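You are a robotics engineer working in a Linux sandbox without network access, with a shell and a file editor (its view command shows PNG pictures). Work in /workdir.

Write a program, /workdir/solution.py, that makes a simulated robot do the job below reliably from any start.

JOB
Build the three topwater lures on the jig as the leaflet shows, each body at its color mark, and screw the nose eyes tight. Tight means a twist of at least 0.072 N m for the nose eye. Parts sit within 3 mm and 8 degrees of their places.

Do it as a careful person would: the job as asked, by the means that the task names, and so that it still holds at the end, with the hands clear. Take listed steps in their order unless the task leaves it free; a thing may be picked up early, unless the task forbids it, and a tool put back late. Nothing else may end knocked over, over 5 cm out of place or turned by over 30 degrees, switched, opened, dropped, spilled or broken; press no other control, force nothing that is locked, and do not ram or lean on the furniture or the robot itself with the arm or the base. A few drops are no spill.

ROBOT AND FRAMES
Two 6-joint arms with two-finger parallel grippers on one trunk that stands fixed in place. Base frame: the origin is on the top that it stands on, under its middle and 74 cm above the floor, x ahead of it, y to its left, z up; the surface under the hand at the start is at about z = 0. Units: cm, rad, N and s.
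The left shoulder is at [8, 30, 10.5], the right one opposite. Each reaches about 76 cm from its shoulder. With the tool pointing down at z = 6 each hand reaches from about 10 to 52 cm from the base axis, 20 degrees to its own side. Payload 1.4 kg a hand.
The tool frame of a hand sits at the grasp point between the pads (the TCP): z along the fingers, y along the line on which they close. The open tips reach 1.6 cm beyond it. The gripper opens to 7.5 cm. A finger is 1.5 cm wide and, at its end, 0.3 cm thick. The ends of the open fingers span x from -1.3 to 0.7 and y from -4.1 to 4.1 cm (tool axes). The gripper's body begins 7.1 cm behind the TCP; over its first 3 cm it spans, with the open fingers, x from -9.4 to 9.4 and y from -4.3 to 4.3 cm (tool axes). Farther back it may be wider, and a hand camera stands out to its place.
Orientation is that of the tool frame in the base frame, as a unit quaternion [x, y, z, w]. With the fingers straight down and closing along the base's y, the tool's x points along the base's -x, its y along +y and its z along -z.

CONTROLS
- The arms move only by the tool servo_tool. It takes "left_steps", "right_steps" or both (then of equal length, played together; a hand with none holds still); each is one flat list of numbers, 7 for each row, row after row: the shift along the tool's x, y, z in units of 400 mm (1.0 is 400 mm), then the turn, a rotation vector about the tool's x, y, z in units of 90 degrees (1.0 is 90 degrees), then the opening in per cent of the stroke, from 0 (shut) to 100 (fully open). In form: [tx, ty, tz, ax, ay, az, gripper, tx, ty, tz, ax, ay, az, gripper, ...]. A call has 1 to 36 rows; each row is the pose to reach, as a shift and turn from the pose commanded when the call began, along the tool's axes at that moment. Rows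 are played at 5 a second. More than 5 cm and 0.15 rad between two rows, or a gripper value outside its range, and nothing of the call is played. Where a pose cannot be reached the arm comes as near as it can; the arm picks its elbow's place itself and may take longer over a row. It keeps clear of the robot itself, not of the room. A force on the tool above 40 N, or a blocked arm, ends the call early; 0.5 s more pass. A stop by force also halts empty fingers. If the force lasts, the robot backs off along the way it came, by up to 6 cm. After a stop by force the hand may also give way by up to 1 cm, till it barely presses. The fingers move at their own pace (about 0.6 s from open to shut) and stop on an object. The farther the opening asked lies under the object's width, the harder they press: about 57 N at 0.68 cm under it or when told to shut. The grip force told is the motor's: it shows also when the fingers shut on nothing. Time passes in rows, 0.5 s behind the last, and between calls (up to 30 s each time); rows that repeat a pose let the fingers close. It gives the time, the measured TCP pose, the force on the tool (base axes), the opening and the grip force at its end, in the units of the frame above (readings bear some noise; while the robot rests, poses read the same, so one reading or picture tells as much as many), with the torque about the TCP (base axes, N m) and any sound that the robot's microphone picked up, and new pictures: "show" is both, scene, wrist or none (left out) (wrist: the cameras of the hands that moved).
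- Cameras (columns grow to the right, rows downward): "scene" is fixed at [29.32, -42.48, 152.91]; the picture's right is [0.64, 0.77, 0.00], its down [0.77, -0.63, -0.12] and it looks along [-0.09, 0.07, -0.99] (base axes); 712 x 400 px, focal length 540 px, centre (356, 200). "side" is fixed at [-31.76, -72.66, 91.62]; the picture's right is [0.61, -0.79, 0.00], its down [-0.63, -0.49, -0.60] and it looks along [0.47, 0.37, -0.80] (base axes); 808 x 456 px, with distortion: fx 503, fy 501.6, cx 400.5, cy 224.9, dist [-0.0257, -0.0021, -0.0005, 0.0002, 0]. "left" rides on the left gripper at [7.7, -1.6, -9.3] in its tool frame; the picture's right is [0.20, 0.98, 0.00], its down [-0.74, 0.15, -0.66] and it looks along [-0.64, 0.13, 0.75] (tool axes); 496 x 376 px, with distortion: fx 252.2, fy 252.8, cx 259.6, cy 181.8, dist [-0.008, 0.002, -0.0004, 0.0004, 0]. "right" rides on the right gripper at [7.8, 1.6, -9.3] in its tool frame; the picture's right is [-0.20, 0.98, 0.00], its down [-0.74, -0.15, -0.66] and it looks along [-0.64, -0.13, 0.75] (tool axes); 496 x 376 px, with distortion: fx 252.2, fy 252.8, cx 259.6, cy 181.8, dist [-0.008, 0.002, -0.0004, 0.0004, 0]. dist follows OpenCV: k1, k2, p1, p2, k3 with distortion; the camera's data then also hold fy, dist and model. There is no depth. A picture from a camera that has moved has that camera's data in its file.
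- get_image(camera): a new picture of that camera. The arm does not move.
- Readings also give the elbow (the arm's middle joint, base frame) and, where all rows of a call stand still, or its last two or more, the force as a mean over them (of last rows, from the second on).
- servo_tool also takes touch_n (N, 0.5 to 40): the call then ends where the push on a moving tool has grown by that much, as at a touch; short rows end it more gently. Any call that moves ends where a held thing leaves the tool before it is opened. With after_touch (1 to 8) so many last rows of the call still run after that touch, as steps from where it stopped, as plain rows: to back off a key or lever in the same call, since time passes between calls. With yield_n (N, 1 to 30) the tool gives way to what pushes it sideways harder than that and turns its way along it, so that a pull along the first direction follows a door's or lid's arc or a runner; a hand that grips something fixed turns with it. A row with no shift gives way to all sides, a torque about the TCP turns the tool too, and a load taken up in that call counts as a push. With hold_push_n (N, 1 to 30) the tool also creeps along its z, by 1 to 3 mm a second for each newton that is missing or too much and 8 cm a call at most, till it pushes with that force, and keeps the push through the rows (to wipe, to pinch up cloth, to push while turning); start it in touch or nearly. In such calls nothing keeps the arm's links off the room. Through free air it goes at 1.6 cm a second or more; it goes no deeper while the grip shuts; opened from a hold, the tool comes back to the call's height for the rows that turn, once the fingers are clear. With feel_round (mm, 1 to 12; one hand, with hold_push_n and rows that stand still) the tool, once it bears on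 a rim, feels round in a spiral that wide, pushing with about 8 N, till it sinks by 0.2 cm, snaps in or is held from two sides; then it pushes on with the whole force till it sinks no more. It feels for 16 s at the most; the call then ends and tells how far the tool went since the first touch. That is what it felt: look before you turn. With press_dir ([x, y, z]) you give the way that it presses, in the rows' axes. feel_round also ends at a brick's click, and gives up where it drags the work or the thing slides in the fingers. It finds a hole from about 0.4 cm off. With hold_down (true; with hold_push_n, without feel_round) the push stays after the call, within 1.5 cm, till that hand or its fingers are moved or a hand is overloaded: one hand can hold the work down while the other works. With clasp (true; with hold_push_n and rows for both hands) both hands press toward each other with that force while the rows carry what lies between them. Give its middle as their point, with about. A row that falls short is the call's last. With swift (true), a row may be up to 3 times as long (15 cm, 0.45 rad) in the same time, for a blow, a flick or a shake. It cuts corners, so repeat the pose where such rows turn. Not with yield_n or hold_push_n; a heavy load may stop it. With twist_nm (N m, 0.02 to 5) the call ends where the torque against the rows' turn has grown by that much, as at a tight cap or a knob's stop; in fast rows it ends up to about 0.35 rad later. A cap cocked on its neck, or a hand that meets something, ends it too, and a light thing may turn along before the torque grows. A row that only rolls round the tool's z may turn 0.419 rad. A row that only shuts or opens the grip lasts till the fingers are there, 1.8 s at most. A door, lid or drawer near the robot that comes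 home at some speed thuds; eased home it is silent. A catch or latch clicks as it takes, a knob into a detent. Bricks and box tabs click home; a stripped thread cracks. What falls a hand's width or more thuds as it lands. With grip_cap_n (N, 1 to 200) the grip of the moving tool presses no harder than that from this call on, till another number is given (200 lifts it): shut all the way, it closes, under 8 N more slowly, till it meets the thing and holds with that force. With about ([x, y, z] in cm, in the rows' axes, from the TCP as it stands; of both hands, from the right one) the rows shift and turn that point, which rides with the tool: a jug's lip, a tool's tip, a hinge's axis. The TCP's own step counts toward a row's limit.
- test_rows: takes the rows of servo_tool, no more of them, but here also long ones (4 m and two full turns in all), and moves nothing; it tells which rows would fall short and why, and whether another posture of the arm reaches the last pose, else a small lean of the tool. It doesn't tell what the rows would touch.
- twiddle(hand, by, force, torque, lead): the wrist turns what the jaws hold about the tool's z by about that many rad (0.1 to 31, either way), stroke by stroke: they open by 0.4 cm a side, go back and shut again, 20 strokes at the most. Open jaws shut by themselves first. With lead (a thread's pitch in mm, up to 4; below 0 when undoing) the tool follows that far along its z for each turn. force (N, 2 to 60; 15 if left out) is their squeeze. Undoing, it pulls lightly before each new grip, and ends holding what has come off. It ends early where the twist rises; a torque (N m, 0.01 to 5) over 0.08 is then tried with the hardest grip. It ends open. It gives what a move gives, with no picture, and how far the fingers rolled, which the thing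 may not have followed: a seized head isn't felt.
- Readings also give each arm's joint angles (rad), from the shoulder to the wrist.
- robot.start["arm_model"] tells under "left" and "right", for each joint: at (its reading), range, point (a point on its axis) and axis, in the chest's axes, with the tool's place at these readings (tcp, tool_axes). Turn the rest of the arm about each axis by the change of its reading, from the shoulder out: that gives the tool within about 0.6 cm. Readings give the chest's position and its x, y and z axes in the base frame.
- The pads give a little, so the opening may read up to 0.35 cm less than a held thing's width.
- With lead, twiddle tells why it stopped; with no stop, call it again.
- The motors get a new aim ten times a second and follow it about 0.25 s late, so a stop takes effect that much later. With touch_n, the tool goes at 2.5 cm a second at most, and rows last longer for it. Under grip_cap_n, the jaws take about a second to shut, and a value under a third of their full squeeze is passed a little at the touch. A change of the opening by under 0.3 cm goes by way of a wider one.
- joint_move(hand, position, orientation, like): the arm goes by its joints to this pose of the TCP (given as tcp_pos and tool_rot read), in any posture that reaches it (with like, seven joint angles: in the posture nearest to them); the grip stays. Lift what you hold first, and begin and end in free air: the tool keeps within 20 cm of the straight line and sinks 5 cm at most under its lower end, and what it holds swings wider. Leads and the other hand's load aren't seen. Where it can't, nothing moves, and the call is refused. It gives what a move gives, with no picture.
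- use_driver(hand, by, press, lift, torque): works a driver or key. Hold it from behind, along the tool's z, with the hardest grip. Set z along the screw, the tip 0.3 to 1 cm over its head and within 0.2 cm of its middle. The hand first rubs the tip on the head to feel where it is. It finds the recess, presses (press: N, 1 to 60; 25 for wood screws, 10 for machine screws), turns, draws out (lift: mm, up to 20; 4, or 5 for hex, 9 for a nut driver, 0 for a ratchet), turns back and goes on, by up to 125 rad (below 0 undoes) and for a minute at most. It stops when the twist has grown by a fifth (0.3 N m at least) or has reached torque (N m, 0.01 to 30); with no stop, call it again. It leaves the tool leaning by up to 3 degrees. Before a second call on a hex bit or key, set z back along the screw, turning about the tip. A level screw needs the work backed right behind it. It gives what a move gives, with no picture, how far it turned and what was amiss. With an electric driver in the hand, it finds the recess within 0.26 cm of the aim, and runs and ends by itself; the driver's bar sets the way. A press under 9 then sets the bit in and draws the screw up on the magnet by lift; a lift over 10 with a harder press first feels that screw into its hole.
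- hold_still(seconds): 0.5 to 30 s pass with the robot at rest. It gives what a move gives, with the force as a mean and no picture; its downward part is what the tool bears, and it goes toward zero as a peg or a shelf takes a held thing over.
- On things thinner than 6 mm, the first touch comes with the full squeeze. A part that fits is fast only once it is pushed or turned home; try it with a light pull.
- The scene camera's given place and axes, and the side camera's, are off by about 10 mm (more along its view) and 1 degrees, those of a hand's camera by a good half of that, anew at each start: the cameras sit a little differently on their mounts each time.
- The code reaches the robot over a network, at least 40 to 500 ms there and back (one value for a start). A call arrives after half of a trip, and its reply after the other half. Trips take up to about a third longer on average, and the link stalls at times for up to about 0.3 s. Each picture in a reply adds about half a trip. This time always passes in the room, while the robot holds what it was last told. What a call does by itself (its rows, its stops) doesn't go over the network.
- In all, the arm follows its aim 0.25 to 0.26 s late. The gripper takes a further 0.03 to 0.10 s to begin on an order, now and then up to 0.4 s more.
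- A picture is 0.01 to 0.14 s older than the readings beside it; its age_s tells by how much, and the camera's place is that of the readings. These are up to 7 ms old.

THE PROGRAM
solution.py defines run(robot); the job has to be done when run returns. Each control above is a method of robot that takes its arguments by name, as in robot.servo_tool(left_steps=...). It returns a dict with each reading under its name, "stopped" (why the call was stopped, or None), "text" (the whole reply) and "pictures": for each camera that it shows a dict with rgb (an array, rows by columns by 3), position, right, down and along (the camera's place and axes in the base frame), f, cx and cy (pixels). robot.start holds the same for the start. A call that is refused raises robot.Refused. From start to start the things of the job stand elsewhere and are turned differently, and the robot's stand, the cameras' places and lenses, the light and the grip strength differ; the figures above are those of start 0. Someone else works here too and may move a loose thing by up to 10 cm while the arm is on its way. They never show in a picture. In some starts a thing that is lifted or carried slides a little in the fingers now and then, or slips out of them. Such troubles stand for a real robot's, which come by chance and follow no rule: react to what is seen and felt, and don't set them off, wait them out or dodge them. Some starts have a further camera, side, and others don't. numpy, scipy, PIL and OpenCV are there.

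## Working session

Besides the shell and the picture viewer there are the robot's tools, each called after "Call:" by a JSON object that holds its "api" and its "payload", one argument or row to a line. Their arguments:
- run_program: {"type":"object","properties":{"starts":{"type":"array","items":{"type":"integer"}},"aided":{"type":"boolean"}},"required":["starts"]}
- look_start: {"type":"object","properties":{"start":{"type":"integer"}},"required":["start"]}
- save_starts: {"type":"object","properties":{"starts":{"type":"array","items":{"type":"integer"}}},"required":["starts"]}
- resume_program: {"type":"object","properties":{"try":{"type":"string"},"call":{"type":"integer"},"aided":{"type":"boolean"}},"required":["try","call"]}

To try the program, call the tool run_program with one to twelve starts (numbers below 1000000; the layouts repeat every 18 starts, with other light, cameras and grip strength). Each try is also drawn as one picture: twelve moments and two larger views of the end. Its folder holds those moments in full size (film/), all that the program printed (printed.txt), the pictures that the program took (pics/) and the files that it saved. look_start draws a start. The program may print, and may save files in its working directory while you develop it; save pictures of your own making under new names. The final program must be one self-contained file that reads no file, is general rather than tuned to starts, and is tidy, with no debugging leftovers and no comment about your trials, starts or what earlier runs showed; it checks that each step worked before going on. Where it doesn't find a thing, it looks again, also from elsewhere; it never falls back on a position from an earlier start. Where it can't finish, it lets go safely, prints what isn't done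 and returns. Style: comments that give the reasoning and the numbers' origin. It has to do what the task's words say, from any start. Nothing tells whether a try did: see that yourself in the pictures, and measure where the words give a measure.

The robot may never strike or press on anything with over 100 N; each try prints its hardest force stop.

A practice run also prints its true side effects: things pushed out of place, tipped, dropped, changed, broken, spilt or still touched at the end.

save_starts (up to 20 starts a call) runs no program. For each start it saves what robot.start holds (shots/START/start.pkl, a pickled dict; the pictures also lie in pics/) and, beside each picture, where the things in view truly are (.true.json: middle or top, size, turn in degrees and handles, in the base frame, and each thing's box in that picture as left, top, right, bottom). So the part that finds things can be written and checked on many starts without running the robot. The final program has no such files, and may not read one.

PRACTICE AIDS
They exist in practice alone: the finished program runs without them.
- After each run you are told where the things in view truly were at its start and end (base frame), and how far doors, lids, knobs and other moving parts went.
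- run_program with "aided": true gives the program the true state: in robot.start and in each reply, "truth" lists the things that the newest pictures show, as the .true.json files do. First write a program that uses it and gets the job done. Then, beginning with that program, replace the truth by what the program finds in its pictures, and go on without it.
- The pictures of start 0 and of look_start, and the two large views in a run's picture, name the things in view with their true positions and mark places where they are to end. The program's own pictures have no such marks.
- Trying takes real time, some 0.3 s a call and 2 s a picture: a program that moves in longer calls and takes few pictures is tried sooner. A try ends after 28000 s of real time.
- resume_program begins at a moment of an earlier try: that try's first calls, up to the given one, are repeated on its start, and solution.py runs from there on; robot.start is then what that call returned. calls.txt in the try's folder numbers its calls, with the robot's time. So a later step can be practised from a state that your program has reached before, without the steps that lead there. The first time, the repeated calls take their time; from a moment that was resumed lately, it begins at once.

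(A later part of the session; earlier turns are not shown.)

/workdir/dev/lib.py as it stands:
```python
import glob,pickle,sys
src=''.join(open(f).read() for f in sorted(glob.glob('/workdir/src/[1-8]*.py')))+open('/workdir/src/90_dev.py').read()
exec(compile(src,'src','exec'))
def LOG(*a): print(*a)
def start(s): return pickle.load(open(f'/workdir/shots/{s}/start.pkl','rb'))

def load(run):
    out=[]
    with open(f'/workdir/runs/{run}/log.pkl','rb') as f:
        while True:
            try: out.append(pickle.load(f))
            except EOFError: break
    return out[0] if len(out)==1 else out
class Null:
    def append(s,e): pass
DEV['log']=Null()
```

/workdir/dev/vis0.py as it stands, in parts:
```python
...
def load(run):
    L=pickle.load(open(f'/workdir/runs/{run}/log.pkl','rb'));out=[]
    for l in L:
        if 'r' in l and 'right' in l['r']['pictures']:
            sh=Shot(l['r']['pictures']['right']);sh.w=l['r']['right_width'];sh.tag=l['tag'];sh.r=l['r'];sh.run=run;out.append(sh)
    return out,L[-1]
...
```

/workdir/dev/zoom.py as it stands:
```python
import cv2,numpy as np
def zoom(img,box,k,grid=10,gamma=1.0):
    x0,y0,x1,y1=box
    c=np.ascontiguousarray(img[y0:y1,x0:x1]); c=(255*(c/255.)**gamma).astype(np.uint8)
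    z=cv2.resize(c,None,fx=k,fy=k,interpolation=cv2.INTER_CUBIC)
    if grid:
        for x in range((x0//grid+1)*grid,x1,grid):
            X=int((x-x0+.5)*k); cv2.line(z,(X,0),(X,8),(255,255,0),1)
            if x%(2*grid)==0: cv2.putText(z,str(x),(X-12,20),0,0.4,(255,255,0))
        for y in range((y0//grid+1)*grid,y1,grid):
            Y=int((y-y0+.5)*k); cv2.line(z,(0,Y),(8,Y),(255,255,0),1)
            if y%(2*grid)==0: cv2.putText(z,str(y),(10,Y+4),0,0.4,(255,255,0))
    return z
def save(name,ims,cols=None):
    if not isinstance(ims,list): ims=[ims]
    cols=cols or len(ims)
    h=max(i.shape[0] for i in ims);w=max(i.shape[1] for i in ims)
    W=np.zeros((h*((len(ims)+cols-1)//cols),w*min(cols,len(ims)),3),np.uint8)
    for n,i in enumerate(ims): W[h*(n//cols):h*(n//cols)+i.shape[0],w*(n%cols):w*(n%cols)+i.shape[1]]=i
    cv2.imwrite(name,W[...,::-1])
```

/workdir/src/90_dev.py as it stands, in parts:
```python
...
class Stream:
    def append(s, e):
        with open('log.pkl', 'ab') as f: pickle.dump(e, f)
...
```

Call:
{"api": "run_program", "payload": {
  "starts": [56,57,58,59,60,61,62,63,64,65,66,70]
}}

```text
start 56: the program ran to its end; ended at 1124 s after 539 calls; force stops 0; side effects: none; picture: runs/020_start56/film.png
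truly, at the start (base frame, cm): lure jig middle [21.0, -35.0, 1.1], turned -90.0 degrees; lure shaft middle [32.2, -0.9, 7.2], turned -94.0 degrees; propeller middle [18.0, -63.7, 3.2], turned -95.0 degrees; red bead middle [11.6, -56.4, 3.3], turned -95.0 degrees; white lure body middle [25.2, -6.9, 4.3], turned -94.0 degrees; red lure head middle [18.3, -12.9, 3.4], turned -94.0 degrees; lure shaft middle [31.7, -7.4, 7.2], turned -94.0 degrees; propeller middle [17.4, -70.4, 3.2], turned -95.0 degrees; red bead middle [11.1, -62.8, 3.3], turned -95.0 degrees; orange lure body middle [24.8, -13.4, 3.8], turned -94.0 degrees; propeller middle [24.3, -64.2, 3.2], turned -95.0 degrees; black lure head middle [19.2, 0.1, 3.4], turned -94.0 degrees; lure shaft middle [31.3, -13.9, 7.2], turned -94.0 degrees; propeller middle [23.7, -71.0, 3.2], turned -95.0 degrees; red bead middle [10.5, -69.3, 3.3], turned -95.0 degrees; green lure body middle [25.7, -0.4, 4.3], turned -94.0 degrees
truly, at the end (base frame, cm): lure jig middle [21.0, -35.0, 1.1], turned -90.0 degrees; lure shaft middle [21.6, -26.5, 7.5], turned -90.0 degrees; propeller middle [21.6, -26.5, 4.1], turned 91.0 degrees; white lure body middle [21.5, -26.5, 8.1], turned -129.0 degrees; red lure head middle [21.5, -26.5, 12.0], turned -86.0 degrees; lure shaft middle [21.6, -35.0, 7.5], turned -90.0 degrees; propeller middle [21.5, -34.9, 4.1], turned -85.0 degrees; orange lure body middle [21.5, -35.0, 7.6], turned -169.0 degrees; propeller middle [21.5, -35.0, 10.0], turned -87.0 degrees; black lure head middle [21.5, -35.0, 12.0], turned -87.0 degrees; lure shaft middle [21.6, -43.5, 7.5], turned -91.0 degrees; propeller middle [21.6, -43.5, 4.1], turned -88.0 degrees; green lure body middle [21.6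, -43.5, 8.1], turned 165.0 degrees; yellow lure head middle [21.6, -43.5, 12.0], turned 90.0 degrees; nose eye middle [21.6, -43.5, 14.9], turned -61.0 degrees; nose eye middle [21.6, -35.0, 14.9], turned -36.0 degrees
The nose eye at the green mark is tight: 0.16 N m after 4.1 turns.
The nose eye at the orange mark is tight: 0.15 N m after 4.0 turns.
The nose eye at the white mark is tight: 0.16 N m after 4.1 turns.
The three lures are built.

start 57: the program ran to its end; ended at 1272 s after 552 calls; force stops 0; side effects: none; picture: runs/020_start57/film.png
truly, at the start (base frame, cm): lure jig middle [21.0, -35.0, 1.1], turned -90.0 degrees; lure shaft middle [26.8, -1.6, 7.2], turned -78.0 degrees; propeller middle [29.1, -64.8, 3.2], turned -99.0 degrees; red bead middle [23.2, -57.1, 3.3], turned -99.0 degrees; white lure body middle [21.8, -9.3, 4.3], turned -78.0 degrees; red lure head middle [16.8, -17.0, 3.4], turned -78.0 degrees; lure shaft middle [28.2, -7.9, 7.2], turned -78.0 degrees; propeller middle [28.1, -71.5, 3.2], turned -99.0 degrees; red bead middle [22.2, -63.5, 3.3], turned -99.0 degrees; orange lure body middle [23.1, -15.6, 3.8], turned -78.0 degrees; propeller middle [35.4, -65.7, 3.2], turned -99.0 degrees; black lure head middle [14.1, -4.2, 3.4], turned -78.0 degrees; lure shaft middle [29.5, -14.3, 7.2], turned -78.0 degrees; propeller middle [34.3, -72.4, 3.2], turned -99.0 degrees; red bead middle [21.3, -69.9, 3.3], turned -99.0 degrees; green lure body middle [20.5, -2.9, 4.3], turned -78.0 degrees
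truly, at the end (base frame, cm): lure jig middle [21.0, -35.0, 1.1], turned -90.0 degrees; lure shaft middle [21.6, -26.5, 7.5], turned -90.0 degrees; propeller middle [21.6, -26.5, 4.1], turned 86.0 degrees; red bead middle [21.5, -43.5, 5.1], turned -85.0 degrees; white lure body middle [21.5, -26.4, 8.1], turned -122.0 degrees; red lure head middle [21.5, -26.4, 12.0], turned -89.0 degrees; propeller middle [21.6, -34.9, 4.1], turned -86.0 degrees; red bead middle [21.6, -34.9, 5.1], turned -46.0 degrees; propeller middle [21.5, -35.0, 10.0], turned -88.0 degrees; black lure head middle [21.6, -34.9, 12.0], turned -86.0 degrees; lure shaft middle [21.6, -43.5, 7.5], turned -91.0 degrees; propeller middle [21.5, -43.6, 4.1], turned -91.0 degrees; red bead middle [21.5, -26.5, 5.1], turned -20.0 degrees; green lure body middle [21.5, -43.5, 8.1], turned 175.0 degrees; yellow lure head middle [21.5, -43.5, 12.0], turned 87.0 degrees; nose eye middle [21.6, -43.5, 14.9], turned -63.0 degrees
The nose eye at the green mark is tight: 0.14 N m after 4.1 turns.
The nose eye at the orange mark is tight: 0.19 N m after 4.1 turns.
The nose eye at the white mark is tight: 0.15 N m after 4.1 turns.
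The three lures are built.

start 58: the program ran to its end; ended at 1061 s after 547 calls; force stops 0; side effects: none; picture: runs/020_start58/film.png
truly, at the start (base frame, cm): lure jig middle [21.0, -35.0, 1.1], turned -90.0 degrees; lure shaft middle [27.2, -0.9, 7.2], turned -79.0 degrees; propeller middle [26.6, -65.1, 3.2], turned -118.0 degrees; red bead middle [23.5, -55.9, 3.3], turned -118.0 degrees; white lure body middle [22.1, -8.6, 4.3], turned -79.0 degrees; red lure head middle [17.0, -16.2, 3.4], turned -79.0 degrees; lure shaft middle [28.5, -7.3, 7.2], turned -79.0 degrees; propeller middle [23.4, -71.1, 3.2], turned -118.0 degrees; red bead middle [20.5, -61.6, 3.3], turned -118.0 degrees; orange lure body middle [23.4, -14.9, 3.8], turned -79.0 degrees; propeller middle [32.1, -68.1, 3.2], turned -118.0 degrees; black lure head middle [14.5, -3.5, 3.4], turned -79.0 degrees; lure shaft middle [29.8, -13.6, 7.2], turned -79.0 degrees; propeller middle [28.9, -74.1, 3.2], turned -118.0 degrees; red bead middle [17.4, -67.4, 3.3], turned -118.0 degrees; green lure body middle [20.8, -2.2, 4.3], turned -79.0 degrees
truly, at the end (base frame, cm): lure jig middle [21.0, -35.0, 1.1], turned -90.0 degrees; lure shaft middle [21.6, -26.5, 7.5], turned -91.0 degrees; propeller middle [21.5, -26.5, 4.1], turned 87.0 degrees; red bead middle [21.6, -43.4, 5.1], turned -86.0 degrees; white lure body middle [21.6, -26.5, 8.1], turned -125.0 degrees; red lure head middle [21.6, -26.5, 12.0], turned -92.0 degrees; lure shaft middle [21.6, -35.0, 7.5], turned -91.0 degrees; propeller middle [21.6, -35.1, 10.0], turned -93.0 degrees; red bead middle [21.6, -35.0, 5.1], turned -73.0 degrees; orange lure body middle [21.6, -35.0, 7.6],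 turned -143.0 degrees; propeller middle [21.6, -35.0, 4.1], turned -94.0 degrees; black lure head middle [21.6, -35.1, 12.0], turned -91.0 degrees; lure shaft middle [21.6, -43.5, 7.5], turned -91.0 degrees; propeller middle [21.6, -43.5, 4.1], turned -92.0 degrees; red bead middle [21.5, -26.5, 5.1], turned -25.0 degrees; green lure body middle [21.6, -43.5, 8.1], turned 173.0 degrees
The nose eye at the green mark is tight: 0.15 N m after 4.1 turns.
The nose eye at the orange mark is tight: 0.17 N m after 4.1 turns.
The nose eye at the white mark is tight: 0.15 N m after 4.1 turns.
The three lures are built.

start 59: the program ran to its end; ended at 1166 s after 540 calls; force stops 0; side effects: none; picture: runs/020_start59/film.png
truly, at the start (base frame, cm): lure jig middle [21.0, -35.0, 1.1], turned -90.0 degrees; lure shaft middle [38.7, -1.5, 7.2], turned -95.0 degrees; propeller middle [16.2, -66.3, 3.2], turned -121.0 degrees; red bead middle [13.6, -57.0, 3.3], turned -121.0 degrees; white lure body middle [31.6, -7.4, 4.3], turned -95.0 degrees; red lure head middle [24.6, -13.3, 3.4], turned -95.0 degrees; lure shaft middle [38.1, -8.0, 7.2], turned -95.0 degrees; propeller middle [12.6, -72.2, 3.2], turned -121.0 degrees; red bead middle [10.3, -62.5, 3.3], turned -121.0 degrees; orange lure body middle [31.0, -13.9, 3.8], turned -95.0 degrees; propeller middle [21.5, -69.6, 3.2], turned -121.0 degrees; black lure head middle [25.7, -0.3, 3.4], turned -95.0 degrees; lure shaft middle [37.5, -14.5, 7.2], turned -95.0 degrees; propeller middle [18.0, -75.4, 3.2], turned -121.0 degrees; red bead middle [6.9, -68.1, 3.3], turned -121.0 degrees; green lure body middle [32.2, -0.9, 4.3], turned -95.0 degrees
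truly, at the end (base frame, cm): lure jig middle [21.0, -35.0, 1.1], turned -90.0 degrees; lure shaft middle [21.6, -26.5, 7.5], turned -89.0 degrees; propeller middle [21.5, -26.6, 4.1], turned 91.0 degrees; red bead middle [21.6, -43.4, 5.1], turned -83.0 degrees; white lure body middle [21.6, -26.6, 8.1], turned -132.0 degrees; red lure head middle [21.6, -26.6, 12.0], turned -88.0 degrees; lure shaft middle [21.6, -35.0, 7.5], turned -91.0 degrees; propeller middle [21.6, -35.1, 4.1], turned -88.0 degrees; red bead middle [21.6, -35.0, 5.1], turned -57.0 degrees; orange lure body middle [21.6, -35.0, 7.6], turned -129.0 degrees; propeller middle [21.6, -35.1, 10.0], turned -87.0 degrees; black lure head middle [21.6, -35.0, 12.0], turned -87.0 degrees; lure shaft middle [21.6, -43.5, 7.5], turned -90.0 degrees; propeller middle [21.6, -43.5, 4.1], turned -88.0 degrees; red bead middle [21.5, -26.5, 5.1], turned -22.0 degrees; green lure body middle [21.5, -43.5, 8.1], turned -178.0 degrees
The nose eye at the green mark is tight: 0.14 N m after 4.1 turns.
The nose eye at the orange mark is tight: 0.16 N m after 4.1 turns.
The nose eye at the white mark is tight: 0.12 N m after 4.0 turns.
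The three lures are built.

start 60: the program ran to its end; ended at 1083 s after 575 calls; force stops 0; side effects: none; picture: runs/020_start60/film.png
truly, at the start (base frame, cm): lure jig middle [21.0, -35.0, 1.1], turned -90.0 degrees; lure shaft middle [30.3, -1.0, 7.2], turned -84.0 degrees; propeller middle [28.5, -63.9, 3.2], turned -108.0 degrees; red bead middle [23.9, -55.3, 3.3], turned -108.0 degrees; white lure body middle [24.5, -8.2, 4.3], turned -84.0 degrees; red lure head middle [18.8, -15.4, 3.4], turned -84.0 degrees; lure shaft middle [31.0, -7.5, 7.2], turned -84.0 degrees; propeller middle [26.4, -70.3, 3.2], turned -108.0 degrees; red bead middle [21.9, -61.5, 3.3], turned -108.0 degrees; orange lure body middle [25.2, -14.7, 3.8], turned -84.0 degrees; propeller middle [34.5, -65.8, 3.2], turned -108.0 degrees; black lure head middle [17.3, -2.5, 3.4], turned -84.0 degrees; lure shaft middle [31.7, -14.0, 7.2], turned -84.0 degrees; propeller middle [32.4, -72.3, 3.2], turned -108.0 degrees; red bead middle [19.9, -67.7, 3.3], turned -108.0 degrees; green lure body middle [23.8, -1.8, 4.3], turned -84.0 degrees
truly, at the end (base frame, cm): lure jig middle [21.0, -35.0, 1.1], turned -90.0 degrees; lure shaft middle [21.6, -26.5, 7.5], turned -90.0 degrees; propeller middle [21.5, -26.5, 4.1], turned 91.0 degrees; red bead middle [21.6, -43.5, 5.1], turned -123.0 degrees; white lure body middle [21.6, -26.5, 8.1], turned -121.0 degrees; red lure head middle [21.6, -26.5, 12.0], turned -88.0 degrees; propeller middle [21.6, -35.0, 10.0], turned -91.0 degrees; red bead middle [21.5, -35.0, 5.1], turned -60.0 degrees; propeller middle [21.5, -35.0, 4.1], turned -91.0 degrees; black lure head middle [21.6, -35.0, 12.0],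 turned -91.0 degrees; lure shaft middle [21.6, -43.5, 7.5], turned -91.0 degrees; propeller middle [21.5, -43.5, 4.1], turned -93.0 degrees; red bead middle [21.5, -26.5, 5.1], turned -26.0 degrees; green lure body middle [21.6, -43.5, 8.1], turned 178.0 degrees; yellow lure head middle [21.6, -43.5, 12.0], turned 90.0 degrees; nose eye middle [21.6, -43.5, 14.9], turned -62.0 degrees
The nose eye at the green mark is tight: 0.12 N m after 4.1 turns.
The nose eye at the orange mark is tight: 0.15 N m after 4.1 turns.
The nose eye at the white mark is tight: 0.14 N m after 4.1 turns.
The three lures are built.

start 61: the program ran to its end; ended at 1086 s after 544 calls; force stops 0; side effects: none; picture: runs/020_start61/film.png
truly, at the start (base frame, cm): lure jig middle [21.0, -35.0, 1.1], turned -90.0 degrees; lure shaft middle [25.9, -3.2, 7.2], turned -94.0 degrees; propeller middle [28.2, -61.4, 3.2], turned -79.0 degrees; red bead middle [20.1, -56.2, 3.3], turned -79.0 degrees; white lure body middle [19.0, -9.3, 4.3], turned -94.0 degrees; red lure head middle [12.1, -15.3, 3.4], turned -94.0 degrees; lure shaft middle [25.5, -9.7, 7.2], turned -94.0 degrees; propeller middle [29.5, -68.1, 3.2], turned -79.0 degrees; red bead middle [21.3, -62.6, 3.3], turned -79.0 degrees; orange lure body middle [18.6, -15.7, 3.8], turned -94.0 degrees; propeller middle [34.4, -60.2, 3.2], turned -79.0 degrees; black lure head middle [12.9, -2.4, 3.4], turned -94.0 degrees; lure shaft middle [25.0, -16.2, 7.2], turned -94.0 degrees; propeller middle [35.7, -66.9, 3.2], turned -79.0 degrees; red bead middle [22.5, -68.9, 3.3], turned -79.0 degrees; green lure body middle [19.4, -2.8, 4.3], turned -94.0 degrees
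truly, at the end (base frame, cm): lure jig middle [21.0, -35.0, 1.1], turned -90.0 degrees; lure shaft middle [21.6, -26.5, 7.5], turned -89.0 degrees; propeller middle [21.6, -26.5, 4.1], turned 93.0 degrees; red bead middle [21.5, -43.5, 5.1], turned -62.0 degrees; white lure body middle [21.5, -26.4, 8.1], turned -146.0 degrees; red lure head middle [21.5, -26.4, 12.0], turned -86.0 degrees; lure shaft middle [21.6, -35.0, 7.5], turned -90.0 degrees; propeller middle [21.5, -35.0, 4.1], turned -91.0 degrees; red bead middle [21.5, -34.9, 5.1], turned -27.0 degrees; orange lure body middle [21.5, -35.0, 7.6], turned -128.0 degrees; propeller middle [21.6, -35.0, 10.0], turned -86.0 degrees; black lure head middle [21.6, -35.0, 12.0], turned -86.0 degrees; lure shaft middle [21.6, -43.5, 7.5], turned -91.0 degrees; propeller middle [21.6, -43.5, 4.1], turned -90.0 degrees; red bead middle [21.6, -26.5, 5.1], turned 3.0 degrees; green lure body middle [21.5, -43.5, 8.1], turned 160.0 degrees
The nose eye at the green mark is tight: 0.14 N m after 4.1 turns.
The nose eye at the orange mark is tight: 0.14 N m after 4.1 turns.
The nose eye at the white mark is tight: 0.12 N m after 4.0 turns.
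The three lures are built.

start 62: the program ran to its end; ended at 1300 s after 540 calls; force stops 0; side effects: none; picture: runs/020_start62/film.png
truly, at the start (base frame, cm): lure jig middle [26.0, -35.0, 1.1], turned -90.0 degrees; lure shaft middle [28.5, -2.2, 7.2], turned -101.0 degrees; propeller middle [28.2, -66.5, 3.2], turned -72.0 degrees; white lure body middle [20.8, -7.3, 4.3], turned -101.0 degrees; red lure head middle [13.2, -12.4, 3.4], turned -101.0 degrees; lure shaft middle [27.2, -8.6, 7.2], turned -101.0 degrees; propeller middle [30.3, -73.0, 3.2], turned -72.0 degrees; orange lure body middle [19.5, -13.7, 3.8], turned -101.0 degrees; propeller middle [34.2, -64.5, 3.2], turned -72.0 degrees; black lure head middle [15.7, 0.3, 3.4], turned -101.0 degrees; lure shaft middle [25.9, -15.0, 7.2], turned -101.0 degrees; propeller middle [36.3, -71.0, 3.2], turned -72.0 degrees; green lure body middle [22.1, -0.9, 4.3], turned -101.0 degrees; yellow lure head middle [14.5, -6.0, 3.4], turned -101.0 degrees; nose eye middle [23.8, -60.6, 4.0], turned -72.0 degrees; nose eye middle [27.9, -59.2, 4.0], turned -72.0 degrees
truly, at the end (base frame, cm): lure jig middle [26.0, -35.0, 1.1], turned -90.0 degrees; lure shaft middle [26.6, -26.5, 7.5], turned -90.0 degrees; propeller middle [26.5, -26.4, 4.1], turned 86.0 degrees; white lure body middle [26.5, -26.5, 8.1], turned -149.0 degrees; red lure head middle [26.5, -26.5, 12.0], turned -87.0 degrees; lure shaft middle [26.6, -35.0, 7.5], turned -90.0 degrees; propeller middle [26.6, -35.0, 4.1], turned -90.0 degrees; orange lure body middle [26.5, -35.0, 7.6], turned -162.0 degrees; propeller middle [26.5, -35.0, 10.0], turned -90.0 degrees; black lure head middle [26.5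, -35.0, 12.0], turned -90.0 degrees; lure shaft middle [26.6, -43.5, 7.5], turned -89.0 degrees; propeller middle [26.6, -43.5, 4.1], turned -85.0 degrees; red bead middle [26.5, -26.4, 5.1], turned 11.0 degrees; green lure body middle [26.6, -43.5, 8.1], turned 172.0 degrees; yellow lure head middle [26.6, -43.5, 12.0], turned 95.0 degrees; nose eye middle [26.6, -43.5, 14.9], turned -33.0 degrees
The nose eye at the green mark is tight: 0.13 N m after 4.0 turns.
The nose eye at the orange mark is tight: 0.14 N m after 4.1 turns.
The nose eye at the white mark is tight: 0.15 N m after 4.1 turns.
The three lures are built.

start 63: the program ran to its end; ended at 1088 s after 534 calls; force stops 0; side effects: none; picture: runs/020_start63/film.png
truly, at the start (base frame, cm): lure jig middle [21.0, -35.0, 1.1], turned -90.0 degrees; lure shaft middle [23.9, -3.0, 7.2], turned -88.0 degrees; propeller middle [17.3, -62.0, 3.2], turned -110.0 degrees; red bead middle [13.0, -53.3, 3.3], turned -110.0 degrees; white lure body middle [17.6, -9.8, 4.3], turned -88.0 degrees; red lure head middle [11.4, -16.6, 3.4], turned -88.0 degrees; lure shaft middle [24.1, -9.5, 7.2], turned -88.0 degrees; propeller middle [15.0, -68.4, 3.2], turned -110.0 degrees; red bead middle [10.8, -59.4, 3.3], turned -110.0 degrees; orange lure body middle [17.9, -16.3, 3.8], turned -88.0 degrees; propeller middle [23.2, -64.2, 3.2], turned -110.0 degrees; black lure head middle [10.9, -3.6, 3.4], turned -88.0 degrees; lure shaft middle [24.4, -16.0, 7.2], turned -88.0 degrees; propeller middle [20.9, -70.6, 3.2], turned -110.0 degrees; red bead middle [8.6, -65.6, 3.3], turned -110.0 degrees; green lure body middle [17.4, -3.3, 4.3], turned -88.0 degrees
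truly, at the end (base frame, cm): lure jig middle [21.0, -35.0, 1.1], turned -90.0 degrees; lure shaft middle [21.6, -26.5, 7.5], turned -89.0 degrees; propeller middle [21.5, -26.5, 4.1], turned 91.0 degrees; red bead middle [21.6, -43.5, 5.1], turned -71.0 degrees; white lure body middle [21.5, -26.6, 8.1], turned -151.0 degrees; red lure head middle [21.5, -26.6, 12.0], turned -90.0 degrees; propeller middle [21.6, -35.0, 4.1], turned -88.0 degrees; red bead middle [21.6, -34.9, 5.1], turned -42.0 degrees; propeller middle [21.5, -35.1, 10.0], turned -88.0 degrees; black lure head middle [21.5, -35.1, 12.0], turned -88.0 degrees; propeller middle [21.6, -43.5, 4.1], turned -90.0 degrees; red bead middle [21.6, -26.5, 5.1], turned -15.0 degrees; green lure body middle [21.6, -43.6, 8.1], turned 161.0 degrees; yellow lure head middle [21.6, -43.6, 12.0], turned 90.0 degrees; nose eye middle [21.6, -43.5, 14.9], turned -40.0 degrees; nose eye middle [21.6, -35.0, 14.9], turned -37.0 degrees
The nose eye at the green mark is tight: 0.17 N m after 4.1 turns.
The nose eye at the orange mark is tight: 0.12 N m after 4.1 turns.
The nose eye at the white mark is tight: 0.13 N m after 4.1 turns.
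The three lures are built.

start 64: the program ran to its end; ended at 1096 s after 542 calls; force stops 0; side effects: none; picture: runs/020_start64/film.png
truly, at the start (base frame, cm): lure jig middle [21.0, -35.0, 1.1], turned -90.0 degrees; lure shaft middle [31.9, -1.5, 7.2], turned -82.0 degrees; propeller middle [30.0, -63.3, 3.2], turned -100.0 degrees; red bead middle [24.2, -55.5, 3.3], turned -100.0 degrees; white lure body middle [26.4, -8.9, 4.3], turned -82.0 degrees; red lure head middle [20.9, -16.3, 3.4], turned -82.0 degrees; lure shaft middle [32.8, -8.0, 7.2], turned -82.0 degrees; propeller middle [28.8, -70.0, 3.2], turned -100.0 degrees; red bead middle [23.1, -61.9, 3.3], turned -100.0 degrees; orange lure body middle [27.3, -15.3, 3.8], turned -82.0 degrees; propeller middle [36.2, -64.3, 3.2], turned -100.0 degrees; black lure head middle [19.0, -3.4, 3.4], turned -82.0 degrees; lure shaft middle [33.7, -14.4, 7.2], turned -82.0 degrees; propeller middle [35.0, -71.0, 3.2], turned -100.0 degrees; red bead middle [22.0, -68.3, 3.3], turned -100.0 degrees; green lure body middle [25.4, -2.5, 4.3], turned -82.0 degrees
truly, at the end (base frame, cm): lure jig middle [21.0, -35.0, 1.1], turned -90.0 degrees; lure shaft middle [21.6, -26.5, 7.5], turned -91.0 degrees; propeller middle [21.6, -26.4, 4.1], turned 92.0 degrees; red bead middle [21.6, -43.4, 5.1], turned -125.0 degrees; white lure body middle [21.5, -26.5, 8.1], turned -122.0 degrees; red lure head middle [21.5, -26.5, 12.0], turned -90.0 degrees; lure shaft middle [21.6, -35.0, 7.5], turned -90.0 degrees; propeller middle [21.6, -35.0, 4.1], turned -90.0 degrees; red bead middle [21.5, -35.0, 5.1], turned -60.0 degrees; orange lure body middle [21.5, -35.0, 7.6],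 turned -132.0 degrees; propeller middle [21.5, -35.0, 10.0], turned -90.0 degrees; black lure head middle [21.5, -35.0, 12.0], turned -89.0 degrees; lure shaft middle [21.6, -43.5, 7.5], turned -91.0 degrees; propeller middle [21.6, -43.5, 4.1], turned -95.0 degrees; red bead middle [21.6, -26.5, 5.1], turned -20.0 degrees; green lure body middle [21.6, -43.4, 8.1], turned 174.0 degrees
The nose eye at the green mark is tight: 0.17 N m after 4.1 turns.
The nose eye at the orange mark is tight: 0.13 N m after 4.1 turns.
The nose eye at the white mark is tight: 0.14 N m after 4.1 turns.
The three lures are built.

start 65: the program ran to its end; ended at 1193 s after 524 calls; force stops 0; side effects: none; picture: runs/020_start65/film.png
truly, at the start (base frame, cm): lure jig middle [21.0, -35.0, 1.1], turned -90.0 degrees; lure shaft middle [30.3, -1.9, 7.2], turned -100.0 degrees; propeller middle [27.5, -65.3, 3.2], turned -97.0 degrees; red bead middle [21.4, -57.8, 3.3], turned -97.0 degrees; white lure body middle [22.8, -7.2, 4.3], turned -100.0 degrees; red lure head middle [15.3, -12.5, 3.4], turned -100.0 degrees; lure shaft middle [29.2, -8.3, 7.2], turned -100.0 degrees; propeller middle [26.7, -72.1, 3.2], turned -97.0 degrees; red bead middle [20.6, -64.2, 3.3], turned -97.0 degrees; orange lure body middle [21.7, -13.6, 3.8], turned -100.0 degrees; propeller middle [33.8, -66.1, 3.2], turned -97.0 degrees; black lure head middle [17.5, 0.3, 3.4], turned -100.0 degrees; lure shaft middle [28.1, -14.7, 7.2], turned -100.0 degrees; propeller middle [32.9, -72.9, 3.2], turned -97.0 degrees; red bead middle [19.8, -70.7, 3.3], turned -97.0 degrees; green lure body middle [23.9, -0.8, 4.3], turned -100.0 degrees
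truly, at the end (base frame, cm): lure jig middle [21.0, -35.0, 1.1], turned -90.0 degrees; lure shaft middle [21.6, -26.5, 7.5], turned -90.0 degrees; propeller middle [21.6, -26.5, 4.1], turned 93.0 degrees; red bead middle [21.6, -43.5, 5.1], turned -81.0 degrees; white lure body middle [21.5, -26.5, 8.1], turned -149.0 degrees; red lure head middle [21.5, -26.5, 12.0], turned -86.0 degrees; lure shaft middle [21.6, -35.0, 7.5], turned -90.0 degrees; propeller middle [21.5, -34.9, 4.1], turned -89.0 degrees; orange lure body middle [21.5, -34.9, 7.6], turned -176.0 degrees; propeller middle [21.5, -34.9, 10.0], turned -87.0 degrees; black lure head middle [21.5, -34.9, 12.0], turned -88.0 degrees; lure shaft middle [21.6, -43.5, 7.5], turned -91.0 degrees; propeller middle [21.6, -43.6, 4.1], turned -90.0 degrees; green lure body middle [21.6, -43.6, 8.1], turned 159.0 degrees; yellow lure head middle [21.6, -43.6, 12.0], turned 90.0 degrees; nose eye middle [21.6, -43.5, 14.9], turned -60.0 degrees
The nose eye at the green mark is tight: 0.14 N m after 4.1 turns.
The nose eye at the orange mark is tight: 0.13 N m after 4.1 turns.
The nose eye at the white mark is tight: 0.15 N m after 4.1 turns.
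The three lures are built.

start 66: the program ran to its end; ended at 1090 s after 576 calls; force stops 0; side effects: none; picture: runs/020_start66/film.png
truly, at the start (base frame, cm): lure jig middle [21.0, -35.0, 1.1], turned -90.0 degrees; lure shaft middle [33.3, -1.9, 7.2], turned -95.0 degrees; propeller middle [31.1, -63.4, 3.2], turned -70.0 degrees; red bead middle [22.3, -59.5, 3.3], turned -70.0 degrees; white lure body middle [26.2, -7.7, 4.3], turned -95.0 degrees; red lure head middle [19.2, -13.6, 3.4], turned -95.0 degrees; lure shaft middle [32.7, -8.3, 7.2], turned -95.0 degrees; propeller middle [33.4, -69.8, 3.2], turned -70.0 degrees; red bead middle [24.4, -65.6, 3.3], turned -70.0 degrees; orange lure body middle [25.6, -14.2, 3.8], turned -95.0 degrees; propeller middle [37.0, -61.3, 3.2], turned -70.0 degrees; black lure head middle [20.3, -0.7, 3.4], turned -95.0 degrees; lure shaft middle [32.1, -14.8, 7.2], turned -95.0 degrees; propeller middle [39.3, -67.7, 3.2], turned -70.0 degrees; red bead middle [26.6, -71.7, 3.3], turned -70.0 degrees; green lure body middle [26.8, -1.3, 4.3], turned -95.0 degrees
truly, at the end (base frame, cm): lure jig middle [21.0, -35.0, 1.1], turned -90.0 degrees; lure shaft middle [21.6, -26.5, 7.5], turned -91.0 degrees; propeller middle [21.6, -26.5, 4.1], turned 90.0 degrees; red bead middle [21.7, -43.5, 5.1], turned -54.0 degrees; white lure body middle [21.5, -26.5, 8.1], turned -133.0 degrees; red lure head middle [21.5, -26.5, 12.0], turned -91.0 degrees; lure shaft middle [21.6, -35.0, 7.5], turned -90.0 degrees; propeller middle [21.6, -34.9, 4.1], turned -90.0 degrees; red bead middle [21.6, -34.9, 5.1], turned -33.0 degrees; orange lure body middle [21.6, -35.0, 7.6], turned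 -132.0 degrees; propeller middle [21.6, -35.0, 10.0], turned -90.0 degrees; black lure head middle [21.6, -35.0, 12.0], turned -91.0 degrees; lure shaft middle [21.6, -43.5, 7.5], turned -91.0 degrees; propeller middle [21.6, -43.6, 4.1], turned -92.0 degrees; red bead middle [21.6, -26.4, 5.1], turned -6.0 degrees; green lure body middle [21.6, -43.5, 8.1], turned 157.0 degrees
The nose eye at the green mark is tight: 0.21 N m after 4.1 turns.
The nose eye at the orange mark is tight: 0.15 N m after 4.1 turns.
The nose eye at the white mark is tight: 0.17 N m after 4.1 turns.
The three lures are built.

start 70: the program ran to its end; ended at 1199 s after 566 calls; force stops 0; side effects: none; picture: runs/020_start70/film.png
truly, at the start (base frame, cm): lure jig middle [31.1, -32.5, 1.1], turned 135.0 degrees; lure shaft middle [50.1, -63.7, 7.2], turned 134.0 degrees; propeller middle [15.6, -7.6, 3.2], turned 135.0 degrees; red bead middle [25.3, -7.4, 3.3], turned 135.0 degrees; white lure body middle [50.3, -54.5, 4.3], turned 134.0 degrees; red lure head middle [50.5, -45.3, 3.4], turned 134.0 degrees; lure shaft middle [45.6, -59.0, 7.2], turned 134.0 degrees; propeller middle [10.8, -2.8, 3.2], turned 135.0 degrees; red bead middle [20.7, -2.8, 3.3], turned 135.0 degrees; orange lure body middle [45.8, -49.8, 3.8], turned 134.0 degrees; propeller middle [11.1, -12.1, 3.2], turned 135.0 degrees; black lure head middle [59.5, -54.7, 3.4], turned 134.0 degrees; lure shaft middle [41.1, -54.3, 7.2], turned 134.0 degrees; propeller middle [6.3, -7.3, 3.2], turned 135.0 degrees; red bead middle [16.1, 1.8, 3.3], turned 135.0 degrees; green lure body middle [54.8, -59.2, 4.3], turned 134.0 degrees
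truly, at the end (base frame, cm): lure jig middle [31.1, -32.5, 1.1], turned 135.0 degrees; lure shaft middle [36.7, -39.0, 7.5], turned 135.0 degrees; propeller middle [36.6, -39.0, 4.1], turned -36.0 degrees; red bead middle [24.7, -26.9, 5.1], turned 97.0 degrees; white lure body middle [36.7, -39.1, 8.1], turned 143.0 degrees; red lure head middle [36.7, -39.1, 12.0], turned 137.0 degrees; lure shaft middle [30.7, -33.0, 7.5], turned 134.0 degrees; propeller middle [30.7, -32.9, 4.1], turned -40.0 degrees; red bead middle [30.8, -33.0, 5.1], turned 61.0 degrees; orange lure body middle [30.7, -32.9, 7.6], turned 151.0 degrees; propeller middle [24.8, -26.9, 4.1], turned -43.0 degrees; black lure head middle [30.7, -32.9, 12.0], turned 134.0 degrees; lure shaft middle [24.7, -26.9, 7.5], turned 135.0 degrees; propeller middle [30.7, -32.9, 10.0], turned -47.0 degrees; red bead middle [36.7, -39.0, 5.1], turned 47.0 degrees; green lure body middle [24.7, -26.9, 8.1], turned 152.0 degrees
The nose eye at the green mark is tight: 0.12 N m after 4.0 turns.
The nose eye at the orange mark is tight: 0.14 N m after 4.1 turns.
The nose eye at the white mark is tight: 0.15 N m after 4.1 turns.
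The three lures are built.
```

```bash
cd /workdir; for s in 59 60 61 63 70; do echo == $s; grep -E "started|stroke|back" runs/020_start$s/log.txt | awk '/started/{printf "\n%s %s %s: ", $3,$4,$5} /stroke/{printf "%s:%.2f ", $3,$5} /back/{printf " back %.2f", $3}'; echo; done; grep -c RECOVER runs/020_start*/log.txt | tr '\n' ' '; grep -h "RECOVER\|SLID" runs/020_start*/log.txt
```

```text
== 59

[93.121 0. ]: 268:0.09 448:0.04 628:0.07 808:0.06 988:0.00 1168:0.05 1348:0.05 1405:0.05 1411:0.04 1417:0.07 1423:0.07 1429:0.08 1435:0.08 1441:0.06 1447:0.14 1453:0.15 1459:0.18 1465:0.20  back -0.08
[89.742 0. ]: 264:0.03 444:0.07 624:0.08 804:0.05 984:0.02 1164:0.04 1344:0.00 1405:0.08 1411:0.04 1417:0.03 1423:0.10 1429:0.10 1435:0.12 1441:0.09 1447:0.18 1453:0.13 1459:0.20 1465:0.22  back -0.06
[87.055 0. ]: 262:0.06 442:0.04 622:0.05 802:0.07 982:0.03 1162:0.03 1342:0.05 1405:0.08 1411:0.06 1417:0.03 1423:0.09 1429:0.05 1435:0.07 1441:0.12 1447:0.14 1453:0.20  back -0.04
== 60

[93.018 0. ]: 268:0.04 448:0.03 628:0.04 808:0.05 988:0.08 1168:0.08 1348:0.05 1405:0.05 1411:0.08 1417:0.04 1423:0.05 1429:0.05 1435:0.10 1441:0.12 1447:0.17 1453:0.14 1459:0.21  back -0.04
[89.871 0. ]: 265:0.09 445:0.06 625:0.05 805:0.06 985:0.04 1165:0.05 1345:0.02 1405:0.07 1411:0.06 1417:0.04 1423:0.08 1429:0.08 1435:0.09 1441:0.10 1447:0.13 1453:0.17 1459:0.25  back 0.00
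[88.157 3. ]: 263:0.03 443:0.08 623:0.04 803:0.07 983:0.09 1163:0.05 1343:0.05 1405:0.05 1411:0.07 1417:0.04 1423:0.08 1429:0.04 1435:0.08 1441:0.13 1447:0.12 1453:0.17 1459:0.22  back -0.05
== 61

[90.754 0. ]: 271:0.05 451:0.07 631:0.08 811:0.05 991:0.05 1171:0.07 1351:0.07 1405:0.06 1411:0.05 1417:0.05 1423:0.06 1429:0.08 1435:0.10 1441:0.11 1447:0.12 1453:0.17 1459:0.23  back -0.06
[87.637 3. ]: 263:0.03 443:0.04 623:0.04 803:0.04 983:0.04 1163:0.06 1343:0.05 1405:0.08 1411:0.06 1417:0.05 1423:0.03 1429:0.07 1435:0.12 1441:0.14 1447:0.16 1453:0.15 1459:0.21  back -0.11
[87.915 4. ]: 263:0.02 443:0.05 623:0.04 803:0.05 983:0.06 1163:0.03 1343:0.06 1405:0.02 1411:0.04 1417:0.09 1423:0.05 1429:0.09 1435:0.12 1441:0.13 1447:0.15 1453:0.20  back -0.07
== 63

[93.547 0. ]: 274:0.04 454:0.07 634:0.08 814:0.05 994:0.03 1174:0.04 1354:0.05 1405:0.05 1411:0.08 1417:0.08 1423:0.05 1429:0.04 1435:0.09 1441:0.11 1447:0.10 1453:0.12 1459:0.20 1465:0.23  back 0.01
[89.886 1.5 ]: 265:0.06 445:0.08 625:0.03 805:0.07 985:0.05 1165:0.02 1345:0.04 1405:0.04 1411:0.07 1417:0.04 1423:0.08 1429:0.05 1435:0.10 1441:0.12 1447:0.12 1453:0.14 1459:0.21  back -0.06
[88.519 4. ]: 264:0.05 444:0.05 624:0.07 804:0.00 984:0.04 1164:0.08 1344:0.07 1405:0.08 1411:0.01 1417:0.07 1423:0.03 1429:0.06 1435:0.04 1441:0.10 1447:0.12 1453:0.20 1459:0.18  back -0.06
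== 70

[85.435 0. ]: 121:0.06 301:0.03 481:0.00 661:0.05 841:0.02 1021:0.06 1201:0.09 1381:0.02 1405:0.04 1411:0.10 1417:0.04 1423:0.05 1429:0.09 1435:0.06 1441:0.16 1447:0.13 1453:0.20  back -0.06
[91.515 0. ]: 127:0.03 307:0.06 487:0.07 667:0.04 847:0.02 1027:0.01 1207:0.07 1387:0.05 1405:0.07 1411:0.07 1417:0.03 1423:0.04 1429:0.08 1435:0.10 1441:0.09 1447:0.15 1453:0.16 1459:0.16 1465:0.14 1471:0.24  back -0.08
[91.351 0. ]: 126:0.05 306:0.03 486:0.03 666:0.05 846:-0.01 1026:0.01 1206:0.03 1386:0.00 1405:0.09 1411:0.04 1417:0.08 1423:0.05 1429:0.09 1435:0.07 1441:0.10 1447:0.15 1453:0.15 1459:0.20  back -0.04
runs/020_start56/log.txt:0 runs/020_start57/log.txt:0 runs/020_start58/log.txt:0 runs/020_start59/log.txt:0 runs/020_start60/log.txt:0 runs/020_start61/log.txt:0 runs/020_start62/log.txt:0 runs/020_start63/log.txt:0 runs/020_start64/log.txt:0 runs/020_start65/log.txt:0 runs/020_start66/log.txt:1 runs/020_start70/log.txt:0 [34] SLID
[48] SLID
[41] SLID
[35] SLID
[48] SLID
[443] RECOVER Stuck('the eye is gripped too high or too low')
[294] SLID
```

View /workdir/runs/020_start70/film.png

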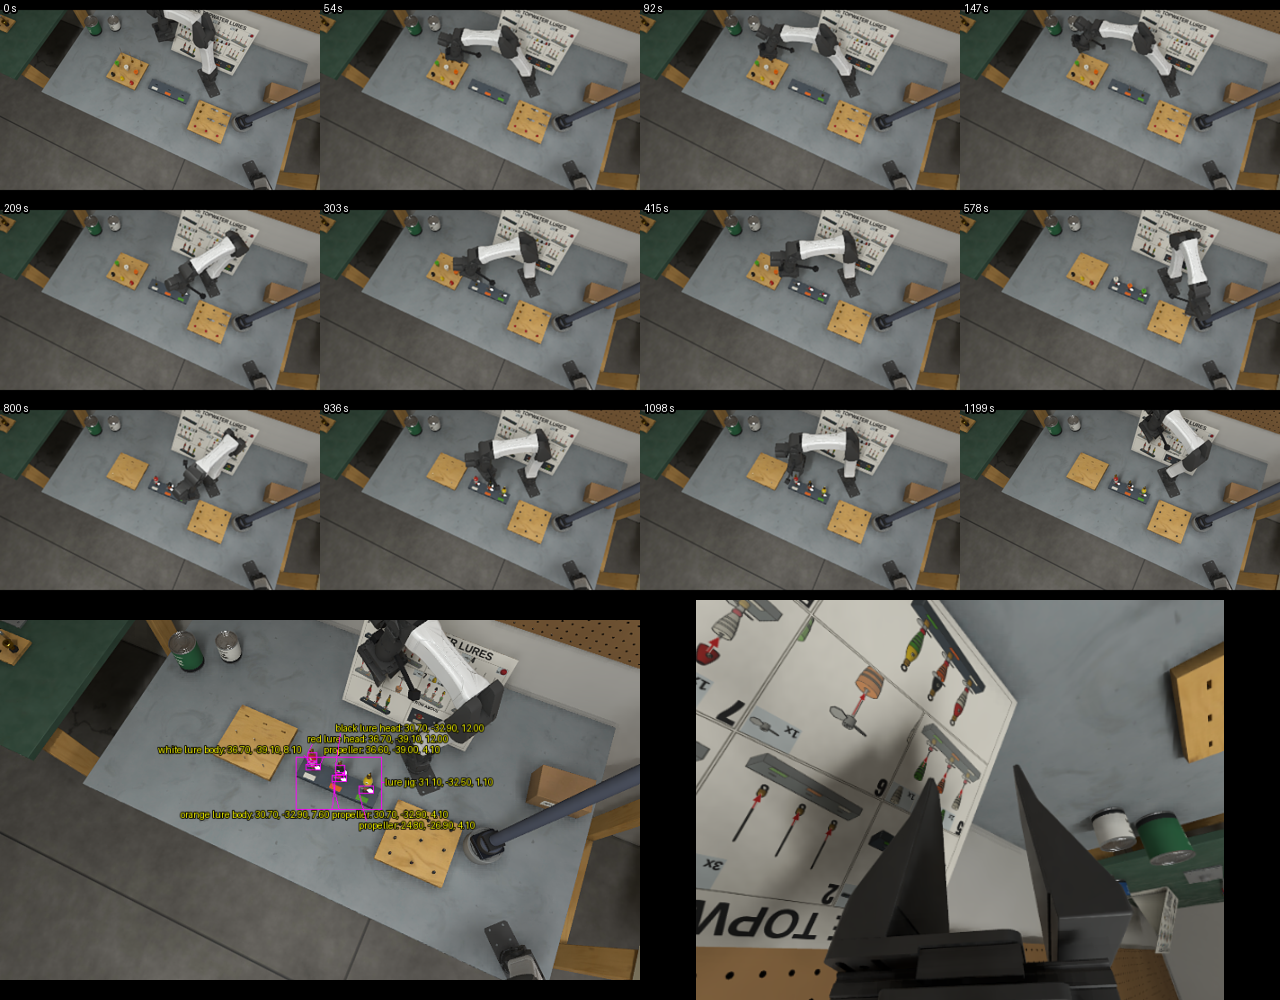

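```bash
cd /workdir; for f in runs/020_start*/log.txt; do if grep -q SLID $f; then echo == $f; grep -B1 SLID $f | grep heldfit; fi; done; for s in 56 57 58 59 60 61 62 63 64 65 66 70; do echo -n "$s pokes $(grep -c poke runs/020_start$s/log.txt) downs $(grep -c '  down' runs/020_start$s/log.txt); "; done; echo; grep -B6 -A10 RECOVER runs/020_start66/log.txt | cut -c1-170; python3 - <<'E'
import json
for s in (0,16):
    t=json.load(open(f'shots/{s}/pics/000_scene.true.json'))['things']
    print([(x['name'],x.get('centre'),x.get('size'),x.get('yaw')) for x in t if not any(k in x['name'] for k in('lure','prop','bead','eye'))])
E
cat dev/view.py; ls runs/020_start70/pics | tail -8
```

```text
== runs/020_start57/log.txt
[34] heldfit shaft 46 48 [-0.015 -0.004  0.266  0.033]
[48] heldfit shaft 45 48 [-0.017  0.002 -0.178 -0.018]
== runs/020_start60/log.txt
[41] heldfit shaft 47 48 [-0.029 -0.006  0.262  0.03 ]
== runs/020_start66/log.txt
[35] heldfit shaft 45 48 [-0.018 -0.003 -0.335  0.012]
[48] heldfit shaft 42 48 [-0.008  0.004 -0.222 -0.016]
== runs/020_start70/log.txt
[294] heldfit head 25 41 [ 0.015 -0.039 -0.289  0.   ]
56 pokes 4 downs 61; 57 pokes 9 downs 54; 58 pokes 3 downs 55; 59 pokes 3 downs 53; 60 pokes 13 downs 49; 61 pokes 3 downs 53; 62 pokes 4 downs 53; 63 pokes 4 downs 58; 64 pokes 3 downs 51; 65 pokes 3 downs 53; 66 pokes 7 downs 53; 70 pokes 3 downs 53; 
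[433] grasp eye brass 0.63 [  0. -51. -21.]
[436] block small 192/201 slack 0.02 surprise 2.9 d [ 0.033 -0.117  0.011  0.001 -0.     0.003]
[437] block small 180/199 slack 0.02 surprise 0.8 d [-0.002 -0.019  0.005  0.001 -0.002 -0.   ]
[437] standing eye brass small 39 48 [-0.02   0.013  0.     0.   ]
[443] block small 146/164 slack 0.12 surprise 0.9 d [ 0.061 -0.039 -0.001 -0.     0.002  0.001]
[443] grip error [0.152 0.007 0.213]
[443] RECOVER Stuck('the eye is gripped too high or too low')
[444] grasp eye brass 0.63 [  0. -51. -21.]
[445] block small 186/199 slack 0.02 surprise 1.4 d [-0.047 -0.027  0.013 -0.001 -0.002 -0.   ]
[446] block small 177/199 slack 0.02 surprise 1.7 d [ 0.017 -0.044 -0.016  0.002 -0.    -0.   ]
[446] standing eye brass small 35 48 [-0.011 -0.011  0.016 -0.   ]
[449] block small 145/166 slack 0.12 surprise 0.5 d [-0.005  0.025 -0.016 -0.001 -0.    -0.   ]
[449] grip error [ 0.098 -0.015  0.073]
[449] held gripped eye w 1.18 None
[451] block jig 201/305 slack 0.02 surprise 1.6 d [ 0.026  0.064  0.041  0.001  0.001 -0.002]
[451] heldfit eye 16 20 [ 0.012  0.008 -0.007 -0.   ]
[451] held carried eye w 1.18 None
[]
[]
"""python3 dev/view.py run out cols scale [crop x0,y0,x1,y1|-] calls...  (pictures of those calls, with overlays, turned upright)"""
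import sys,pickle,cv2,numpy as np
sys.path.insert(0,'dev')
from zoom import save
run,cols,k,crop=sys.argv[1],int(sys.argv[2]),float(sys.argv[3]),sys.argv[4]
from lib import load
L=load(run);ims=[]
pics={e[1]:(e[3] if e[0]!='start' else e[2]).get('pictures',{}) for e in L if e[0] not in('draw','held','stand')}
for a in sys.argv[5:] or [str(n) for n in pics if 'right' in pics[n]]:
    cam={'s':'scene','l':'left','d':'side'}.get(a[0],'right');n=int(a.strip('sldn'));im=pics[n][cam]['rgb']
    x0,y0,x1,y1=(0,0,im.shape[1],im.shape[0]) if crop=='-' else map(int,crop.split(','))
    z=cv2.resize(np.ascontiguousarray(im[y0:y1,x0:x1]),None,fx=k,fy=k,interpolation=cv2.INTER_CUBIC if k>1 else cv2.INTER_AREA)
    if cam=='right' and not a.endswith('n'):
        for e in L:
            if e[0]=='draw' and e[1]==n:
                for p in e[3]:
                    if np.abs(p).max()<2000: cv2.circle(z,tuple(((p-[x0,y0]+.5)*k*16-8).astype(int)),12,(0,255,255),-1,cv2.LINE_AA,4)
    if cam in('right','left'): z=np.ascontiguousarray(z[::-1,::-1])
    cv2.putText(z,a,(3,14),0,.5,(255,255,0));ims.append(z)
save('pics/a.png',ims,cols)
616_right.json
616_right.png
617_right.json
617_right.png
620_right.json
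620_right.png
621_scene.json
621_scene.png
```

```bash
cd /workdir; cat > dev/ends.py <<'E'
"""dev/py dev/ends.py RUN starts... : the review pictures (third-last hand pictures) of each try -> pics/a.png"""
import sys,glob,cv2,numpy as np
from zoom import save
run=sys.argv[1];ims=[]
for s in sys.argv[2:]:
    f=sorted(glob.glob(f'runs/{run}_start{s}/pics/*_right.png'),key=lambda p:int(p.split('/')[-1].split('_')[0]))
    dev=len(glob.glob(f'runs/{run}_start{s}/log.txt'))
    im=cv2.imread(f[-2-dev])[::-1,::-1,::-1].copy();cv2.putText(im,s,(3,16),0,.6,(255,255,0),2);ims.append(im)
save('pics/a.png',ims,3)
E
dev/py dev/ends.py 020 56 57 58 59 60 61 62 63 64 65 66 70; grep -E "poke|heldfit|SLID|home" runs/020_start60/log.txt | head -32 | cut -c1-120;  grep -E "poke|heldfit|SLID|home" runs/020_start57/log.txt | head -22 | cut -c1-120
```

```text
[16] heldfit shaft 47 48 [-0.012  0.001  0.113  0.012]
[17] heldfit shaft 46 48 [0.002 0.003 0.026 0.002]
[22] poke [0. 0. 0.] [0.127 0.146 3.537]
[27] poke [0. 0. 0.] [ 0.064 -0.073  3.011]
[28] heldfit shaft 42 48 [-0.014 -0.     0.165  0.019]
[28] home [ 0.029 -0.023  2.176]
[41] heldfit shaft 47 48 [-0.029 -0.006  0.262  0.03 ]
[41] SLID
[42] heldfit shaft 46 48 [-0.015  0.001 -0.095 -0.013]
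[46] poke [0. 0. 0.] [ 0.051 -0.041  3.744]
[51] poke [0.    0.035 0.   ] [0.01  0.043 3.769]
[54] poke [-0.035 -0.035  0.   ] [ 0.039 -0.037  3.752]
[57] poke [-0.07  0.    0.  ] [0.019 0.129 3.813]
[57] heldfit shaft 37 48 [-0.014  0.004 -0.102 -0.013]
[60] poke [-0.07  0.    0.  ] [-0.038 -0.066  3.762]
[64] poke [-0.07   0.035  0.   ] [-0.093 -0.009  3.768]
[69] poke [ 0.     0.035 -0.07 ] [-0.053 -0.216  3.485]
[74] poke [0.    0.035 0.07 ] [ 0.082 -0.118  3.335]
[75] heldfit shaft 45 48 [-0.022 -0.005 -0.102 -0.007]
[75] home [-0.105 -0.072  2.409]
[88] heldfit shaft 47 48 [-0.002 -0.002  0.103  0.004]
[89] heldfit shaft 41 48 [-0.005 -0.002  0.041 -0.   ]
[94] poke [0. 0. 0.] [-0.028  0.117  3.564]
[99] poke [0. 0. 0.] [0.023 0.044 3.562]
[103] poke [ 0.    -0.035  0.   ] [-0.049 -0.069  3.201]
[104] heldfit shaft 46 48 [-0.006 -0.003  0.047  0.002]
[104] home [ 0.053 -0.091  2.197]
[116] heldfit propeller 17 28 [-0.007  0.02   0.099 -0.001]
[144] heldfit propeller 26 31 [-0.003  0.008  0.064 -0.   ]
[166] heldfit propeller 22 31 [0.016 0.016 0.06  0.   ]
[189] heldfit bead 20 25 [ 0.033 -0.004  0.013 -0.   ]
[210] heldfit bead 26 26 [ 0.012 -0.003 -0.01  -0.   ]
[16] heldfit shaft 47 48 [-0.002  0.001  0.154  0.015]
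[17] heldfit shaft 44 48 [-0.012  0.006  0.08   0.009]
[22] poke [0. 0. 0.] [-0.05  -0.043  3.172]
[23] heldfit shaft 45 48 [-0.006  0.     0.1    0.012]
[23] home [ 0.043 -0.073  2.185]
[34] heldfit shaft 46 48 [-0.015 -0.004  0.266  0.033]
[34] SLID
[35] heldfit shaft 46 48 [-0.009 -0.    -0.079 -0.012]
[38] poke [0. 0. 0.] [-0.024 -0.018  3.773]
[41] poke [0.    0.035 0.   ] [-0.038  0.029  3.783]
[46] poke [ 0.035 -0.035  0.   ] [0.025 0.026 3.771]
[48] poke [ 0.   -0.07  0.  ] [ 0.052 -0.078  3.785]
[48] heldfit shaft 45 48 [-0.017  0.002 -0.178 -0.018]
[48] SLID
[52] poke [0.    0.105 0.   ] [0.022 0.038 3.625]
[56] poke [0.    0.105 0.   ] [0.064 0.067 3.601]
[61] poke [-0.035 -0.07   0.   ] [-0.074 -0.113  3.299]
[62] heldfit shaft 42 48 [-0.    -0.001  0.034  0.002]
[62] home [ 0.016 -0.071  2.247]
[72] heldfit shaft 48 48 [0.003 0.004 0.092 0.006]
[73] heldfit shaft 41 48 [-0.004 -0.001  0.075  0.005]
[75] poke [0. 0. 0.] [-0.052 -0.107  3.22 ]
```

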